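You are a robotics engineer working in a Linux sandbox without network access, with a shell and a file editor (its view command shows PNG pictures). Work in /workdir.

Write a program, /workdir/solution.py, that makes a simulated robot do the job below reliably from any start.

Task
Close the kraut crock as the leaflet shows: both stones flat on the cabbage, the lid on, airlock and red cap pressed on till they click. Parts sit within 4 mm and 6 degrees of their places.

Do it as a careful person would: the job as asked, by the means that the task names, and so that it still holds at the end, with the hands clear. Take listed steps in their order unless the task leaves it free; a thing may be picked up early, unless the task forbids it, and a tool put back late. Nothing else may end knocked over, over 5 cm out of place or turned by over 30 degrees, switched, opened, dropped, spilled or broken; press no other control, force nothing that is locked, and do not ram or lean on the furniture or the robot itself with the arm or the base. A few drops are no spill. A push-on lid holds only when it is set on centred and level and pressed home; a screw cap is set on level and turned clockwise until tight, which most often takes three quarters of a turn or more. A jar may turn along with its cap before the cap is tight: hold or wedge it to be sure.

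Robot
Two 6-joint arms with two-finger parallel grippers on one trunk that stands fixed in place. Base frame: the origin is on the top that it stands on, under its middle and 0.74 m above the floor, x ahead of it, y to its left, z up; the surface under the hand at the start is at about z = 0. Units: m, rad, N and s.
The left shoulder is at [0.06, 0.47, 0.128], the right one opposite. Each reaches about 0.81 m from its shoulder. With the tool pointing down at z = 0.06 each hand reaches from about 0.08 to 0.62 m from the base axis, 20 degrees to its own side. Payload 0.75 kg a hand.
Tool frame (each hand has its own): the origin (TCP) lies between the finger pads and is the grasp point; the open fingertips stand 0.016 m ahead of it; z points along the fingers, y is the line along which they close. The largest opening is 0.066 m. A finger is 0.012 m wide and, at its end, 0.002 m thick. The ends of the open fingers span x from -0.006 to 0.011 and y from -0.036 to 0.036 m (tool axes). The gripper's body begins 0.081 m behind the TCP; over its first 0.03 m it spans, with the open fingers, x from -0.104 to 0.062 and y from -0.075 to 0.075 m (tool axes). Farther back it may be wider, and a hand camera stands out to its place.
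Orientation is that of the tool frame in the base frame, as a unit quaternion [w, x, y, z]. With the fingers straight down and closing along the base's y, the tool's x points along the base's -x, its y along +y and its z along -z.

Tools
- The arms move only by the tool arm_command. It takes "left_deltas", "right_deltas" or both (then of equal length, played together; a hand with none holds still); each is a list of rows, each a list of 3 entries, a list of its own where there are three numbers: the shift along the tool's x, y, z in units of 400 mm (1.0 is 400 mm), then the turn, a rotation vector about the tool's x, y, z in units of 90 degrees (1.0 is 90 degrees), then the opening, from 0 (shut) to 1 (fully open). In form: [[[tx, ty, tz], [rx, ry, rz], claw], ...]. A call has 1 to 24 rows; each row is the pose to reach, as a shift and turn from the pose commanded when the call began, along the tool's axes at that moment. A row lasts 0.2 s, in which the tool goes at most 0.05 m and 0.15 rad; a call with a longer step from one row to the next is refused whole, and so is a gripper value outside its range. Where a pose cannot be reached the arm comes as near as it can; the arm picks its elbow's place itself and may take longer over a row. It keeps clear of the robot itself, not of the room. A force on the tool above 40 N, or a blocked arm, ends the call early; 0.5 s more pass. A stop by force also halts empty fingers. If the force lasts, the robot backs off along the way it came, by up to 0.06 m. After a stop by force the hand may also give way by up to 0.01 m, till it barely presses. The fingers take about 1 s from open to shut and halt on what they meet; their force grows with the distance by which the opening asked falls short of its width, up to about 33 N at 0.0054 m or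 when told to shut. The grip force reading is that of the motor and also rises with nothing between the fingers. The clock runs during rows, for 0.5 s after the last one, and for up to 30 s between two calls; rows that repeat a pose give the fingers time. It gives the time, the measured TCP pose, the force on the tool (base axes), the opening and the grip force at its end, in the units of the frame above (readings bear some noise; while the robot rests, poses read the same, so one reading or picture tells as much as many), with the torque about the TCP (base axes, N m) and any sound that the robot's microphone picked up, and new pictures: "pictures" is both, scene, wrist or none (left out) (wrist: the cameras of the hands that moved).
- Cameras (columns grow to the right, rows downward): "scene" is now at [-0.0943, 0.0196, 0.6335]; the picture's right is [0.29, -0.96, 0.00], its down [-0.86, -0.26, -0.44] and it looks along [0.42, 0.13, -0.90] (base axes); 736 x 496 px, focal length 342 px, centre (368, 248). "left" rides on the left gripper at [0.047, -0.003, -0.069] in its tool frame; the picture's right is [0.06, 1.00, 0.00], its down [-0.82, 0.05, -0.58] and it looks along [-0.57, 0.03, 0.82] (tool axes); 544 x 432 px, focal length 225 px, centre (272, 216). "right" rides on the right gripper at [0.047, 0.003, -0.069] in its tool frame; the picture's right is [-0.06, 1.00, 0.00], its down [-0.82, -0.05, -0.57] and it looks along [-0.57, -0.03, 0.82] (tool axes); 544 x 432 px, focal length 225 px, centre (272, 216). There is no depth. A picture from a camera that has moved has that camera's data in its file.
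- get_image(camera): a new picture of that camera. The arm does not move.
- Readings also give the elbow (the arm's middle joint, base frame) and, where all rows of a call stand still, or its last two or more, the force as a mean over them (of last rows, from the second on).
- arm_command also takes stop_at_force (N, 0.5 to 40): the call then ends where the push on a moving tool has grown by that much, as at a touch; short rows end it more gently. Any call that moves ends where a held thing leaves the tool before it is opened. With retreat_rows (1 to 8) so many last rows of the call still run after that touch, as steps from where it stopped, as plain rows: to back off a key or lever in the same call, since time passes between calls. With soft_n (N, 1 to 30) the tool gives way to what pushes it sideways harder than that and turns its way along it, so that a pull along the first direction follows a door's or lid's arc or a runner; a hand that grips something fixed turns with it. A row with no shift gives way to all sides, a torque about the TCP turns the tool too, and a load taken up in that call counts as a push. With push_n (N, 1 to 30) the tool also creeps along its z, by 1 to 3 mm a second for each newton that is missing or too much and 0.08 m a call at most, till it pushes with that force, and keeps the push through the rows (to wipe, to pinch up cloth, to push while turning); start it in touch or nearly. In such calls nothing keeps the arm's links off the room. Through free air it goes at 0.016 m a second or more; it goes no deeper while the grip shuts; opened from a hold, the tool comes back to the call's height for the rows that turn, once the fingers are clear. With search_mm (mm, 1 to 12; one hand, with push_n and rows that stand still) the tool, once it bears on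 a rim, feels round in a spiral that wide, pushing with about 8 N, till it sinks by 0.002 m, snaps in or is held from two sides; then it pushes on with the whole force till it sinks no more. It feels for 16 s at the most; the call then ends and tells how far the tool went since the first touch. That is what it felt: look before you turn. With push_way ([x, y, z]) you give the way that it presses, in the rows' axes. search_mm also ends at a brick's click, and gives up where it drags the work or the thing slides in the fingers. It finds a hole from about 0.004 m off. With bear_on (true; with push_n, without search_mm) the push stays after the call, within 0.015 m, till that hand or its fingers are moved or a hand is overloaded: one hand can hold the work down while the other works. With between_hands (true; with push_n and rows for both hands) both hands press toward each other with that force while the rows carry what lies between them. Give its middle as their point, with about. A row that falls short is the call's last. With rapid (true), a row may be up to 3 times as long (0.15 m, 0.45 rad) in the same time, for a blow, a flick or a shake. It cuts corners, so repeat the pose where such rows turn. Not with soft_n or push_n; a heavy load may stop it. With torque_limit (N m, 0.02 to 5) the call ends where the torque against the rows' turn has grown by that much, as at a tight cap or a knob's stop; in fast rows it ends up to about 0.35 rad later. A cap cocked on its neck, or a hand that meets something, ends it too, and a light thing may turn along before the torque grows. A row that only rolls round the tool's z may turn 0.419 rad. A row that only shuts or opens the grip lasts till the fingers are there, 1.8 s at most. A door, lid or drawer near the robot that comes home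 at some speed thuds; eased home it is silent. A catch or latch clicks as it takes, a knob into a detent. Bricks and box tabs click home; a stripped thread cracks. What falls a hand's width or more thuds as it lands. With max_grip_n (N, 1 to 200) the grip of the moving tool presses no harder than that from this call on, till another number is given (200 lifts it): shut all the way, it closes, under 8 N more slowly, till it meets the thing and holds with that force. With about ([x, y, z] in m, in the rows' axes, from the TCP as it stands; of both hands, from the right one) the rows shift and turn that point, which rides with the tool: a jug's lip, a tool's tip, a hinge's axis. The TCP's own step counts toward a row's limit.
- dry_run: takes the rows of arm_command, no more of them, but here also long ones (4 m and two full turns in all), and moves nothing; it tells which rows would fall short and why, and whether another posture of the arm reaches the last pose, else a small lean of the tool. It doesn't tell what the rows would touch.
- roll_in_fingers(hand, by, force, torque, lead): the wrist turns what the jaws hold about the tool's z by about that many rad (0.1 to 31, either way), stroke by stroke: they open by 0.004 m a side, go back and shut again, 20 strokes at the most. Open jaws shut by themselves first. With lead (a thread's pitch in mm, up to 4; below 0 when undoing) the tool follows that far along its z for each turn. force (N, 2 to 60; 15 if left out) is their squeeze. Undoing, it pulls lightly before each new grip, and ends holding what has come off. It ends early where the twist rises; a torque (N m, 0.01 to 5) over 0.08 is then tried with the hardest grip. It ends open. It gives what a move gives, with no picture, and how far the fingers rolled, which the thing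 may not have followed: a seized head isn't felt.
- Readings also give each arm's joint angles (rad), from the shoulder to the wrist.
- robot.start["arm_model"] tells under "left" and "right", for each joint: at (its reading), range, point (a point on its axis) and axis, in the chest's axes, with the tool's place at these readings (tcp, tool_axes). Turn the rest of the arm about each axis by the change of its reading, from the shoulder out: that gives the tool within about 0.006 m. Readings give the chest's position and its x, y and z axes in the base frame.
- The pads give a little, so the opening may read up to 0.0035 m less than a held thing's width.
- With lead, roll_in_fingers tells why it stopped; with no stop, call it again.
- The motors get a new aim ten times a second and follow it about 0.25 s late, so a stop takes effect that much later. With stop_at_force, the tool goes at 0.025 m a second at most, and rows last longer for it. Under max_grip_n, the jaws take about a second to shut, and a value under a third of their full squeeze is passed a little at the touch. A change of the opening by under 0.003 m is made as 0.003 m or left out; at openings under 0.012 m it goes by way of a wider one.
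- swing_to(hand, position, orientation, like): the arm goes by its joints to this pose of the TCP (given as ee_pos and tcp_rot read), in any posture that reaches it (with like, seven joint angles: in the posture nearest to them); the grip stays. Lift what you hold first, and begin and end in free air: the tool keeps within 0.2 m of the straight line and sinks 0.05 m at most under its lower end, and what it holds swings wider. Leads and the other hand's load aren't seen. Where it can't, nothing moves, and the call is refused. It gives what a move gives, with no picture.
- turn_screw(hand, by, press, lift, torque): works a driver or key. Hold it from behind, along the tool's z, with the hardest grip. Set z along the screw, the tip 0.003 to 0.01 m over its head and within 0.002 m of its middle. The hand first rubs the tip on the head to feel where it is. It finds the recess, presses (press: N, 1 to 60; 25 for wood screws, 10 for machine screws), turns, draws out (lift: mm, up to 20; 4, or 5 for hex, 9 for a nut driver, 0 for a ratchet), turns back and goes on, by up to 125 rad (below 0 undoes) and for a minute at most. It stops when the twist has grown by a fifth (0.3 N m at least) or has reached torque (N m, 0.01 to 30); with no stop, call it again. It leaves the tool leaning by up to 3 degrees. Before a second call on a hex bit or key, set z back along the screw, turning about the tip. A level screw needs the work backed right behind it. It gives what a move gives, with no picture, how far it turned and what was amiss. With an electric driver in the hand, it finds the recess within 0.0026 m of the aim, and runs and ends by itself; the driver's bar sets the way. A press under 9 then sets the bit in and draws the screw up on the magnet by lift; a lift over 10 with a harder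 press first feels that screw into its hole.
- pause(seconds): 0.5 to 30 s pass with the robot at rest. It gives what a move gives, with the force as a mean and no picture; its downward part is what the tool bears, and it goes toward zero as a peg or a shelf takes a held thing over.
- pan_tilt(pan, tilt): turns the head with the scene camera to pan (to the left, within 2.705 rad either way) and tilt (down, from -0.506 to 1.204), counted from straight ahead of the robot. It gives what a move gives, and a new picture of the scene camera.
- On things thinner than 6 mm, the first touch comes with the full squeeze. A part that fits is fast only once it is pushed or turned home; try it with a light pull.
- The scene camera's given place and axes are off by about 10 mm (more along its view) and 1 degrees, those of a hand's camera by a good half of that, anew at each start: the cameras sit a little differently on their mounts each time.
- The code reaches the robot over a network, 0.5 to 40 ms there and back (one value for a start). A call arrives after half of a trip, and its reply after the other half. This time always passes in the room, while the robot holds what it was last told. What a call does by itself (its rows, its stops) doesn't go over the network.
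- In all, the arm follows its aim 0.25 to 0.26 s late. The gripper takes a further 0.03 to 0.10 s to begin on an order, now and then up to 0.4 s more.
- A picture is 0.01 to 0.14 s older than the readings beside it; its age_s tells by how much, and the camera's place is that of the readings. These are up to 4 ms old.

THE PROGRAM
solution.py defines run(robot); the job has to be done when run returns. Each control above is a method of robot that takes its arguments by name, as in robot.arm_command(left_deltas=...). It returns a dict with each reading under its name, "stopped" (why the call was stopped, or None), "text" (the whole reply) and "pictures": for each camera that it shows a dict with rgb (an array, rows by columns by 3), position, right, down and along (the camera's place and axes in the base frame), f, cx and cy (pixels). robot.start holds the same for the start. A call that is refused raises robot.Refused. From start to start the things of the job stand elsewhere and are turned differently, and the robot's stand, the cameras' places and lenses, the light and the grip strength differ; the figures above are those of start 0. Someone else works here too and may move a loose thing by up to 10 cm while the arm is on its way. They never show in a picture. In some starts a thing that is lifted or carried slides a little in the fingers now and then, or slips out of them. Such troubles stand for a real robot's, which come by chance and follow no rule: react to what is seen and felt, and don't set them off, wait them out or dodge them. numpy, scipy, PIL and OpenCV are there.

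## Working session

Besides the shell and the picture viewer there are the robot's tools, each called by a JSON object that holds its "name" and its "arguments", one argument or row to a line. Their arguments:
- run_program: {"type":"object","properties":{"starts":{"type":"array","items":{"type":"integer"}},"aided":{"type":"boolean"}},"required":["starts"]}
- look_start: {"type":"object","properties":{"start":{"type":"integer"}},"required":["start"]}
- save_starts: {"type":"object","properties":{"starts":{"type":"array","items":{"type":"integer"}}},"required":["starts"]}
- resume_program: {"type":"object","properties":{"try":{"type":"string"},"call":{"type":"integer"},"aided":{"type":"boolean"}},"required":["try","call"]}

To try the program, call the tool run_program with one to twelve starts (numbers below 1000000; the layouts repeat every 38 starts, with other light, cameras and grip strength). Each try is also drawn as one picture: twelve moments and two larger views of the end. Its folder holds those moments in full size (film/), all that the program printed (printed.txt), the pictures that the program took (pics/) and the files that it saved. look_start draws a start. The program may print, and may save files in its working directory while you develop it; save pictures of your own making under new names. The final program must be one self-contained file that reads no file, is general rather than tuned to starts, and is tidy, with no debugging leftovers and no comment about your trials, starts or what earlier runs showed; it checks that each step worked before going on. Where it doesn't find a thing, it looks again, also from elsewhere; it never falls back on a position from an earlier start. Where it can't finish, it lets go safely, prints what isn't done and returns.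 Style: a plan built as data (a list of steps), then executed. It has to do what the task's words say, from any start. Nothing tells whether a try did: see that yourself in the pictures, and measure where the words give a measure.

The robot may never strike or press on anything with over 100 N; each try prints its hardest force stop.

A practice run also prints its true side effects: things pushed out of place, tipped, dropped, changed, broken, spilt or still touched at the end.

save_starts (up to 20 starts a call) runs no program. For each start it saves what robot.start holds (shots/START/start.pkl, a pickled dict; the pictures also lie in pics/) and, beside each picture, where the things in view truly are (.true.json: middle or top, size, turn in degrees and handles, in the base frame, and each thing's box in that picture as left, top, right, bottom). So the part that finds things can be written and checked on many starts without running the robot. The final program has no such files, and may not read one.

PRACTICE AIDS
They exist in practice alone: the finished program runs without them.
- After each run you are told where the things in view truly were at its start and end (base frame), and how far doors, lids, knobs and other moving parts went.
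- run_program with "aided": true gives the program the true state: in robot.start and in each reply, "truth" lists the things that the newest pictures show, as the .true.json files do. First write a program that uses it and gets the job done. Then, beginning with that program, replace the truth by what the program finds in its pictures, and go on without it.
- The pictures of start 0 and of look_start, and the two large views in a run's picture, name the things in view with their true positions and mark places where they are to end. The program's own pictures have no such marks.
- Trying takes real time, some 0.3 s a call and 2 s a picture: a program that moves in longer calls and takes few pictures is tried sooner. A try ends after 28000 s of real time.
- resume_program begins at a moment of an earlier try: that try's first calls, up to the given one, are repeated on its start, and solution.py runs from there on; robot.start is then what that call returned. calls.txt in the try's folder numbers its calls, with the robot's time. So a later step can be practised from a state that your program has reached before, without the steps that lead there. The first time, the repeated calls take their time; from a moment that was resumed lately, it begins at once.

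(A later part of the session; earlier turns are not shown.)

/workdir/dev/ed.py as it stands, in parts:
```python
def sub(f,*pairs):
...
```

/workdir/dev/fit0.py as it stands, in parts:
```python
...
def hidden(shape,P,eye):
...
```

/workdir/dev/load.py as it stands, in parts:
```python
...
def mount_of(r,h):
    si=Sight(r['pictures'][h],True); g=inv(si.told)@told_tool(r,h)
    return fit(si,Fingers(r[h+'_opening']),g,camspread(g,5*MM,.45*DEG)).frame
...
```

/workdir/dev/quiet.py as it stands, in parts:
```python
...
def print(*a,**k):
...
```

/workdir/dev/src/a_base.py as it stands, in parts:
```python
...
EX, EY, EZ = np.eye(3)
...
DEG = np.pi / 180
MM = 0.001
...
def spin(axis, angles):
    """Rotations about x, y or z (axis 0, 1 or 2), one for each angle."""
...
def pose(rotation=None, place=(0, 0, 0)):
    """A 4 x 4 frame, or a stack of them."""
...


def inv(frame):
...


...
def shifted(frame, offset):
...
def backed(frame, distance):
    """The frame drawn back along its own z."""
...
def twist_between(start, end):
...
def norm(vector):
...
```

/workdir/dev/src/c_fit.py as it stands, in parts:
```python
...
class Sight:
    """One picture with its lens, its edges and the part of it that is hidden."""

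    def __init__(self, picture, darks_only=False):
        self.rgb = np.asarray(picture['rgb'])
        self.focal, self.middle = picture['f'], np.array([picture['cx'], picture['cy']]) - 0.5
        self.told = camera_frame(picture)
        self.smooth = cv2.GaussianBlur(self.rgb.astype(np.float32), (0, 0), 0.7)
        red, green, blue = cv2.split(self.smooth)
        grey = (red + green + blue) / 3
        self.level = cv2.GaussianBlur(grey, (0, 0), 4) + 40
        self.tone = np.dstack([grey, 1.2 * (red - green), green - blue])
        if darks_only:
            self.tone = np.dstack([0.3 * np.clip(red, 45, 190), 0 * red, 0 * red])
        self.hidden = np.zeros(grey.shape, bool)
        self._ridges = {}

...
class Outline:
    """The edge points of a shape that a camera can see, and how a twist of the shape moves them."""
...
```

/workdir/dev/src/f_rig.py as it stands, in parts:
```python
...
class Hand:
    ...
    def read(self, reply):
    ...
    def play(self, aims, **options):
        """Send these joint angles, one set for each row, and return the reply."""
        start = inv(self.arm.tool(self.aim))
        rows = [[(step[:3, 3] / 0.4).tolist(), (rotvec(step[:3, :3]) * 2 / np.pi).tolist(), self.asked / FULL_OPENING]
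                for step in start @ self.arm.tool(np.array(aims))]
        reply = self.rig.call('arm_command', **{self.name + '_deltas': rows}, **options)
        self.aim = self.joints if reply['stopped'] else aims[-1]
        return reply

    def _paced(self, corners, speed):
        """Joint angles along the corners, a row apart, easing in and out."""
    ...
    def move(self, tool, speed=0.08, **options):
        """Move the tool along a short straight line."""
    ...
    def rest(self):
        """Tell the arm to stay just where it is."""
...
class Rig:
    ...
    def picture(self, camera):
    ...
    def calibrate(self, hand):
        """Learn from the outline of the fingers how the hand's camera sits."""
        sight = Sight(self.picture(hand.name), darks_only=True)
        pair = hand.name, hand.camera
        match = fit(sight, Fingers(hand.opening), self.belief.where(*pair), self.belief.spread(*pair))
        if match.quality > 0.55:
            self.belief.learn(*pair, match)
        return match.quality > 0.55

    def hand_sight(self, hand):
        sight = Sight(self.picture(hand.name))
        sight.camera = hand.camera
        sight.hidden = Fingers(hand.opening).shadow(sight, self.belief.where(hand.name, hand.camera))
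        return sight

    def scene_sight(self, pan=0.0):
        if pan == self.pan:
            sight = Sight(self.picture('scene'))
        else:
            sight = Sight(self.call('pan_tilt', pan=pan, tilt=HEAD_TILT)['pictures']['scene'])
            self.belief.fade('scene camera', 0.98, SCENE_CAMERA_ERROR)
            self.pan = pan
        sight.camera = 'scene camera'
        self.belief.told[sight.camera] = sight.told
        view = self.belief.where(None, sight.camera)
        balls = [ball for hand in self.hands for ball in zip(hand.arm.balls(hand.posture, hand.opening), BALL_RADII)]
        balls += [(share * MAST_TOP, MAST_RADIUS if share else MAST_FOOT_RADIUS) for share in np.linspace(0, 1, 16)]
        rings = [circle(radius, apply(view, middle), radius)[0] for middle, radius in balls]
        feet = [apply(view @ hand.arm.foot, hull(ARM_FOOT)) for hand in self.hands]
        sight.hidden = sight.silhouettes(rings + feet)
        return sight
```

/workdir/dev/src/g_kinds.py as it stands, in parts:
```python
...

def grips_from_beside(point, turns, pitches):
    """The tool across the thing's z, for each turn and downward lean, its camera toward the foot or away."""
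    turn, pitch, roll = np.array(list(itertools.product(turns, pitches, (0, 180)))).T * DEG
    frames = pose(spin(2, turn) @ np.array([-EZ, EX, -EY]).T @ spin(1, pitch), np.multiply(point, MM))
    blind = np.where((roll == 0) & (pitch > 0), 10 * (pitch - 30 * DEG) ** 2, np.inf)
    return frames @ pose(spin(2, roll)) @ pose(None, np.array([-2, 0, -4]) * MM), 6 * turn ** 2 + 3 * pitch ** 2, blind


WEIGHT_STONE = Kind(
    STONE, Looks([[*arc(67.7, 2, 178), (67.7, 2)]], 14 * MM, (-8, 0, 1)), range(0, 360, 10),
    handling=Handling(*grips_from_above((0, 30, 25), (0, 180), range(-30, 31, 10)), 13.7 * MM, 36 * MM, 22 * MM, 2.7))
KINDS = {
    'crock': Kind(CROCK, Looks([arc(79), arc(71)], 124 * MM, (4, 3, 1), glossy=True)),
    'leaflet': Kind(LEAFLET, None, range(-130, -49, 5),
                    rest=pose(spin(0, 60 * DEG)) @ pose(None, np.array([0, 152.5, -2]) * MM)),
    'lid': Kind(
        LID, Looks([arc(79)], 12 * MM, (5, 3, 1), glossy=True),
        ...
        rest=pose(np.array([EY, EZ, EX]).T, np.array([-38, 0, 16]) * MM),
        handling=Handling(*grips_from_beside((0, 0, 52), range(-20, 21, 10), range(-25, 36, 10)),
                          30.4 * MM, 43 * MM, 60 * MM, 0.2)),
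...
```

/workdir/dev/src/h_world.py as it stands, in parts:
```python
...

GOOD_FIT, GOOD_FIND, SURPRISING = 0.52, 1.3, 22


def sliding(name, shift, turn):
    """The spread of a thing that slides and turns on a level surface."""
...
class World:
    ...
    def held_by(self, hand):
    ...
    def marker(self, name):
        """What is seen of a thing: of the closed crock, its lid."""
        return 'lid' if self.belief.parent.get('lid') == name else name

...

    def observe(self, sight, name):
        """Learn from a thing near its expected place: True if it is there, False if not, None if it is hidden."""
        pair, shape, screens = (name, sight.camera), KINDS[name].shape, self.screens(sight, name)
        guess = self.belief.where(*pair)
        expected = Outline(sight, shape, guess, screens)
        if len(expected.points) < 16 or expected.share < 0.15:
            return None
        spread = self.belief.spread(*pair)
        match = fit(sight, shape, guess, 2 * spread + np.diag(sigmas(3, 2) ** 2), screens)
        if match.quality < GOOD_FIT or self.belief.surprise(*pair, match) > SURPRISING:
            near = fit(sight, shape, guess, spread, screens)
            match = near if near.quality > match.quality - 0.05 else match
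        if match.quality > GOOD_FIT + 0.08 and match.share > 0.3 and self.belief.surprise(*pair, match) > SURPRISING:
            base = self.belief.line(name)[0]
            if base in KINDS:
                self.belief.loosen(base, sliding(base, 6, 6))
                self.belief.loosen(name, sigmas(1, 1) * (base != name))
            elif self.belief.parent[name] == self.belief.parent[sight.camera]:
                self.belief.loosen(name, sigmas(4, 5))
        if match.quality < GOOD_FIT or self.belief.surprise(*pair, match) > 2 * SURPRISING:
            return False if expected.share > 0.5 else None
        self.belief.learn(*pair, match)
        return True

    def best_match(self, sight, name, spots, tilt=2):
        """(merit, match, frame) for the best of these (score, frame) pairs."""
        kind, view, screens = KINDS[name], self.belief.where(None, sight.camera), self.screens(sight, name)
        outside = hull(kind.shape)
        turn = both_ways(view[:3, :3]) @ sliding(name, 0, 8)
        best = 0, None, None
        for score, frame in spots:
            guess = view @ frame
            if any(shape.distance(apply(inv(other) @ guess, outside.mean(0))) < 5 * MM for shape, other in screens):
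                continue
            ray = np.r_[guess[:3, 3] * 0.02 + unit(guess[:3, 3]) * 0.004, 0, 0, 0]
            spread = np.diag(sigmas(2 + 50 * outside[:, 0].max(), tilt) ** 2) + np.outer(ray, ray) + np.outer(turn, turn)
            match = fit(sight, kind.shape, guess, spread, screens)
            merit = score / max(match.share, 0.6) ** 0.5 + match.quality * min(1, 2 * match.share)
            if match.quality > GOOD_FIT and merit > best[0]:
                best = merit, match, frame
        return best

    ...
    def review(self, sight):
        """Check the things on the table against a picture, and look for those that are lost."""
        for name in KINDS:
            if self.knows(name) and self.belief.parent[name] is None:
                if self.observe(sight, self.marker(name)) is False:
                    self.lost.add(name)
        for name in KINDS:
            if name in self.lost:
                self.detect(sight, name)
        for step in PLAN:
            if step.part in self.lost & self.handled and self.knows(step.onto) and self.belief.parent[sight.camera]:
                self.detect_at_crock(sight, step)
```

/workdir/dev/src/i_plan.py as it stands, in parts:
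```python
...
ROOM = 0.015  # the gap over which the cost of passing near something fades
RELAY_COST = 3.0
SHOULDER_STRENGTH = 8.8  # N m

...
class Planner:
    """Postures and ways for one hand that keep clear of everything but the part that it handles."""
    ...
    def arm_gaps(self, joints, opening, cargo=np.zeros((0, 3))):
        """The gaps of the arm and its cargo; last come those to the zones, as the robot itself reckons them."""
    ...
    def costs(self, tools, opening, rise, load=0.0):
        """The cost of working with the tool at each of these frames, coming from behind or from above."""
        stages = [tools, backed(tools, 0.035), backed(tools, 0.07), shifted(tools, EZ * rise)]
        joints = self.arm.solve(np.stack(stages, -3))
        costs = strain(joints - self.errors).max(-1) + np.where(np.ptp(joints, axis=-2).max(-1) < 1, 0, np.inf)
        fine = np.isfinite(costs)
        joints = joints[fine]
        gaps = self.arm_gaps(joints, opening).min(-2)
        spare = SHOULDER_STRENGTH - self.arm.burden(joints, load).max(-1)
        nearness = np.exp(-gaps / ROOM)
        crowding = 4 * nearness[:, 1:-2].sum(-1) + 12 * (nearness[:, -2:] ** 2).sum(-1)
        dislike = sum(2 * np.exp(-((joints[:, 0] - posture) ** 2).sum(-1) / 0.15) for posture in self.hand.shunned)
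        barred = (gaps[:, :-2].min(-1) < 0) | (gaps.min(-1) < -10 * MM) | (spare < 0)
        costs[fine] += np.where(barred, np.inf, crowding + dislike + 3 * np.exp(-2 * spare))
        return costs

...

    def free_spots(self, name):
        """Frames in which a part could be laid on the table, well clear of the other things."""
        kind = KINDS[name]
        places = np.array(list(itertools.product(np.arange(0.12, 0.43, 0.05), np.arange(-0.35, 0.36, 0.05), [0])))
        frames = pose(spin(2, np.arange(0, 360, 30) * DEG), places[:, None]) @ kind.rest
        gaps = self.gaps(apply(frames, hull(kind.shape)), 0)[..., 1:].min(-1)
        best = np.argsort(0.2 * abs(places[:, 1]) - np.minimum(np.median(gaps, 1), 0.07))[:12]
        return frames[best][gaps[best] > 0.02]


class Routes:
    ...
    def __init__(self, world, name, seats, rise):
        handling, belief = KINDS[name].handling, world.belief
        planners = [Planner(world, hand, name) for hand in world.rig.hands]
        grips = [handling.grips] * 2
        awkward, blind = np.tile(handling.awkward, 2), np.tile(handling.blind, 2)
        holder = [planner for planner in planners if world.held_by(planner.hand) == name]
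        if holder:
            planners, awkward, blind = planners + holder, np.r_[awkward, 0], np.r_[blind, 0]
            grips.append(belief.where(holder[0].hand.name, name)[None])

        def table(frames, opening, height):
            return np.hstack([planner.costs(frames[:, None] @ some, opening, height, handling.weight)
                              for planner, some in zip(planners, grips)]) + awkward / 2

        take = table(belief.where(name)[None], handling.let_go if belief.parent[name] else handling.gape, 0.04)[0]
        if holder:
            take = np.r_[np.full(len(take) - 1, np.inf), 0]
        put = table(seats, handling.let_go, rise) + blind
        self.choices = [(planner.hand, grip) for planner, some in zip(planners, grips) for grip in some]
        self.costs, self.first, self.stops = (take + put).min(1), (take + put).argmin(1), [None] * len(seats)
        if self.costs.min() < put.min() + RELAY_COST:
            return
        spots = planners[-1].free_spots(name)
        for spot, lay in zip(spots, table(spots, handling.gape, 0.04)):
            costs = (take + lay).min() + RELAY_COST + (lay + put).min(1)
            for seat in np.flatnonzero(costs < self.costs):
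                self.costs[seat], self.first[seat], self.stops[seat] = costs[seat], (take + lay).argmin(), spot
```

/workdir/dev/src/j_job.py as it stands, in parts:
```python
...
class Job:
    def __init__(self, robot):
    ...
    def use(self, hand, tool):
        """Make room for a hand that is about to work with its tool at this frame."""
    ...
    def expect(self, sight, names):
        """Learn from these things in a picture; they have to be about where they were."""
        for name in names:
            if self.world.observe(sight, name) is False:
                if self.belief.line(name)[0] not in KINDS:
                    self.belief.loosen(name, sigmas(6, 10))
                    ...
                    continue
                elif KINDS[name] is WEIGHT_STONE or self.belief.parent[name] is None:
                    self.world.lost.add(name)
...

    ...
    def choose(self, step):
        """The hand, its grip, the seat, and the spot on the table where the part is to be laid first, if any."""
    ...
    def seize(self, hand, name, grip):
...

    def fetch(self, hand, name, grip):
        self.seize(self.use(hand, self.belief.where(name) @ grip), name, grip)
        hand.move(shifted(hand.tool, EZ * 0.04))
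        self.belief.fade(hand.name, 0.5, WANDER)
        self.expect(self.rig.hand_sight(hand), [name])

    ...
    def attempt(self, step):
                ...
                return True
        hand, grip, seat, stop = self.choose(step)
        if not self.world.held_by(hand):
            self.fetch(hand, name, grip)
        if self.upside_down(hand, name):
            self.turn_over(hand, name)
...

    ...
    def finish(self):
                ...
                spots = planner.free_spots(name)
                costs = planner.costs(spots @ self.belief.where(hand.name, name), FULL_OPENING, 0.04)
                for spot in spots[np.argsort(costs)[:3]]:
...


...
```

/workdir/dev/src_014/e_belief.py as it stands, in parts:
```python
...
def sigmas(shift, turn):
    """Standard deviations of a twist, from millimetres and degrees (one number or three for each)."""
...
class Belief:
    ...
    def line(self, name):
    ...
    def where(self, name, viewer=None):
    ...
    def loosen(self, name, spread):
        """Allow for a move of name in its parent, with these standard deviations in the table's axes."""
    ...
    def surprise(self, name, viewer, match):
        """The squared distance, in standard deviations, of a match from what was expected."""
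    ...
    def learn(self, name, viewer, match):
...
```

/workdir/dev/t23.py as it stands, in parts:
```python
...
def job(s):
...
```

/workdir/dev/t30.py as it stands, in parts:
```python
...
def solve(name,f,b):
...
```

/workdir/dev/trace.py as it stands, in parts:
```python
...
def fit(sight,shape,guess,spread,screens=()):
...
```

View /tmp/s.png

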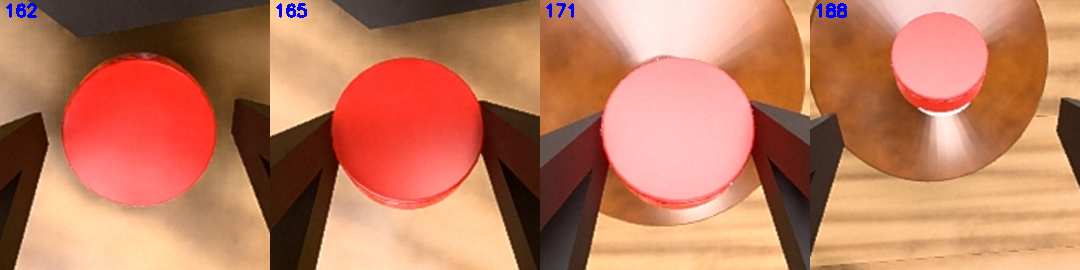

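```bash
cd /workdir/dev; python - <<'E'
from ed import sub
s=open('src/h_world.py').read()
i=s.index('    def observe'); j=s.index('    def best_match')
s=s[:i]+'''    def match_near(self, sight, name, screens):
        """The best fit round the expected place; a part in the looking hand may have swung between the pads."""
        pair, shape = (name, sight.camera), KINDS[name].shape
        guess, spread = self.belief.where(*pair), self.belief.spread(*pair)
        match = fit(sight, shape, guess, 2 * spread + np.diag(sigmas(3, 2) ** 2), screens)
        if match.quality < GOOD_FIT or self.belief.surprise(*pair, match) > SURPRISING:
            near = fit(sight, shape, guess, spread, screens)
            match = near if near.quality > match.quality - CLEARLY else match
        if self.belief.parent[name] == sight.hand is not None and match.quality < 1 - 2 * CLEARLY:
            pads = backed(self.belief.where(sight.hand, sight.camera), -9 * MM)
            swings = pads @ pose(spin(1, np.array([-40, -20, 20, 40]) * DEG)) @ inv(pads) @ guess
            swung = max((fit(sight, shape, frame, np.diag(sigmas(3, 5) ** 2), screens) for frame in swings),
                        key=lambda each: each.quality)
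            if swung.quality > match.quality + CLEARLY and swung.share > 0.8 * match.share:
                return swung
        return match

    def observe(self, sight, name):
        """Learn from a thing near its expected place: True if it is there, False if not, None if it is hidden."""
        pair, screens = (name, sight.camera), self.screens(sight, name)
        guess = self.belief.where(*pair)
        expected = Outline(sight, KINDS[name].shape, guess, screens)
        if len(expected.points) < 16 or expected.share < 0.15:
            return None
        match = self.match_near(sight, name, screens)
        if match.quality > GOOD_FIT + 0.08 and match.share > 0.3 and self.belief.surprise(*pair, match) > SURPRISING:
            base = self.belief.line(name)[0]
            if base in KINDS:
                self.belief.loosen(base, sliding(base, 6, 6))
                self.belief.loosen(name, sigmas(1, 1) * (base != name))
            elif self.belief.parent[name] == sight.hand:
                self.belief.loosen(name, sigmas(4, 5 + norm(twist_between(guess, match.frame)[3:]) / DEG))
        if match.quality < GOOD_FIT or self.belief.surprise(*pair, match) > 2 * SURPRISING:
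            return False if expected.share > 0.5 else None
        self.belief.learn(*pair, match)
        return True

'''+s[j:]
open('src/h_world.py','w').write(s)
sub('src/h_world.py','''0.52, 1.3, 22
''','''0.52, 1.3, 22
CLEARLY = 0.05  # by how much an unexpected fit has to be better than the expected one
''',
'''and self.belief.parent[sight.camera]:''','''and sight.hand:''',
'''self.belief.parent.get('lid') == name else''','''self.belief.parent.get('lid') == name and 'lid' not in self.lost else''')
sub('src/c_fit.py','''    def __init__(self, picture, darks_only=False):
        self.rgb = np.asarray(picture['rgb'])
''','''    def __init__(self, picture, hand=None, darks_only=False):
        self.rgb, self.hand, self.camera = np.asarray(picture['rgb']), hand, (hand or 'scene') + ' camera'
''')
sub('src/f_rig.py','''        sight = Sight(self.picture(hand.name))
        sight.camera = hand.camera
''','''        sight = Sight(self.picture(hand.name), hand.name)
''','''        sight.camera = 'scene camera'
''','','''self.picture(hand.name), darks_only''','''self.picture(hand.name), hand.name, darks_only''',
'''        self.aim = self.joints if reply['stopped'] else aims[-1]
''','''        self.aim = self.joints if reply['stopped'] else aims[-1]
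        if 'out of reach' in reply['text']:
            self.rest()
''')
sub('src/i_plan.py','12 * (nearness','20 * (nearness',
'''            planners, awkward, blind = planners + holder, np.r_[awkward, 0], np.r_[blind, 0]
            grips.append(belief.where(holder[0].hand.name, name)[None])
''','''            grips.append(belief.where(holder[0].hand.name, name)[None])
            alike = np.linalg.norm(handling.grips - grips[-1], axis=(1, 2)).argmin()
            planners, awkward, blind = planners + holder, np.r_[awkward, 0], np.r_[blind, blind[alike]]
''',
'''    def free_spots(''','''    def way_up(self):
        """The short lift that takes the hand and its cargo best clear of what lies next to them."""
        lifts = EZ * LIFT + np.vstack([0 * EX, spin(2, np.arange(0, 360, 30) * DEG)[..., 0] * 0.4 * LIFT])
        joints = np.nan_to_num(self.arm.solve(shifted(self.hand.tool, lifts * 0.2)))
        gaps = self.arm_gaps(joints, self.hand.opening, self.cargo)[:, 1:].min(1)
        return lifts[np.minimum(gaps, 12 * MM).argmax()]

    def free_spots(''',
'''RELAY_COST = 3.0
''','''RELAY_COST, LIFT = 3.0, 0.04
''','''handling.gape, 0.04)[0]''','''handling.gape, LIFT)[0]''','''handling.gape, 0.04)):''','''handling.gape, LIFT)):''')
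sub('src/j_job.py','''        self.seize(self.use(hand, self.belief.where(name) @ grip), name, grip)
        hand.move(shifted(hand.tool, EZ * 0.04))
''','''        on_table = self.belief.parent[name] is None
        self.seize(self.use(hand, self.belief.where(name) @ grip), name, grip)
        hand.move(shifted(hand.tool, Planner(self.world, hand, name).way_up() if on_table else EZ * LIFT))
''','''FULL_OPENING, 0.04)''','''FULL_OPENING, LIFT)''',
'''                elif KINDS[name] is WEIGHT_STONE or self.belief.parent[name] is None:''',
'''                elif KINDS[name] is WEIGHT_STONE or name not in self.done:''',
'''        hand, grip, seat, stop = self.choose(step)
        if not self.world.held_by(hand):
            self.fetch(hand, name, grip)
''','''            self.fetch(*self.choose(step)[:2], name)
        hand, _, seat, stop = self.choose(step)
''','''def fetch(self, hand, name, grip):''','''def fetch(self, hand, grip, name):''')
sub('src/g_kinds.py','''def grips_from_beside(point, turns, pitches):
    """The tool across the thing's z, for each turn and downward lean, its camera toward the foot or away."""
    turn, pitch, roll = np.array(list(itertools.product(turns, pitches, (0, 180)))).T * DEG
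    frames = pose(spin(2, turn) @ np.array([-EZ, EX, -EY]).T @ spin(1, pitch), np.multiply(point, MM))
    blind = np.where((roll == 0) & (pitch > 0), 10 * (pitch - 30 * DEG) ** 2, np.inf)
    return frames @ pose(spin(2, roll)) @ pose(None, np.array([-2, 0, -4]) * MM), 6 * turn ** 2 + 3 * pitch ** 2, blind
''','''def grips_from_beside(heights, turns, pitches):
    """The tool across the thing's z, its camera toward the foot or away; the first height is the one to seat it by."""
    choices = np.array(list(itertools.product(heights, turns, pitches, (0, 180))))
    height, turn, pitch, roll = (choices * [MM, DEG, DEG, DEG]).T
    frames = pose(spin(2, turn) @ np.array([-EZ, EX, -EY]).T @ spin(1, pitch), np.outer(height, EZ))
    awkward = 6 * turn ** 2 + 3 * pitch ** 2 + (height != height[0])
    blind = np.where((roll == 0) & (pitch > 0) & (height == height[0]), 10 * (pitch - 30 * DEG) ** 2, np.inf)
    return frames @ pose(spin(2, roll)) @ pose(None, np.array([-2, 0, -4]) * MM), awkward, blind
''','''grips_from_beside((0, 0, 52),''','''grips_from_beside((52, 33, 67),''')
E
sed -i "s/Sight(r\['pictures'\]\[h\],True)/Sight(r['pictures'][h],h,True)/" load.py
python - <<'E'
import sys; sys.path.insert(0,'/workdir/dev')
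from t23 import *
for s in (24,5,36): print(job(s))
E
./build.sh dbg.py trace.py quiet.py
```

```text
24 | l  3.0 t10 1s | l  4.1 t10 1s | r  1.5 t20 1s | r 11.0 t105 RELAY 4s | r  3.5 t20 1s
 5 | l  3.3 t10 1s | l  3.8 t 0 0s | r  2.4 t30 1s | r 11.6 t115 RELAY 5s | r  4.2 t30 1s
36 | l  3.0 t20 1s | l  5.4 t20 1s | r  1.3 t10 1s | r  9.5 t115 RELAY 6s | r  6.3 t10 3s
```

```bash
cd /workdir/dev; wc -l src/*.py; cat build.sh
```

```text
  119 src/a_base.py
  161 src/b_shapes.py
  200 src/c_fit.py
   90 src/d_arm.py
   96 src/e_belief.py
  185 src/f_rig.py
  148 src/g_kinds.py
  134 src/h_world.py
  154 src/i_plan.py
  372 src/j_job.py
 1659 total
#!/bin/bash
# usage: build.sh [extra dev files...]
cd /workdir/dev; cat src/*.py "$@" > ../solution.py; python -m py_compile ../solution.py
```

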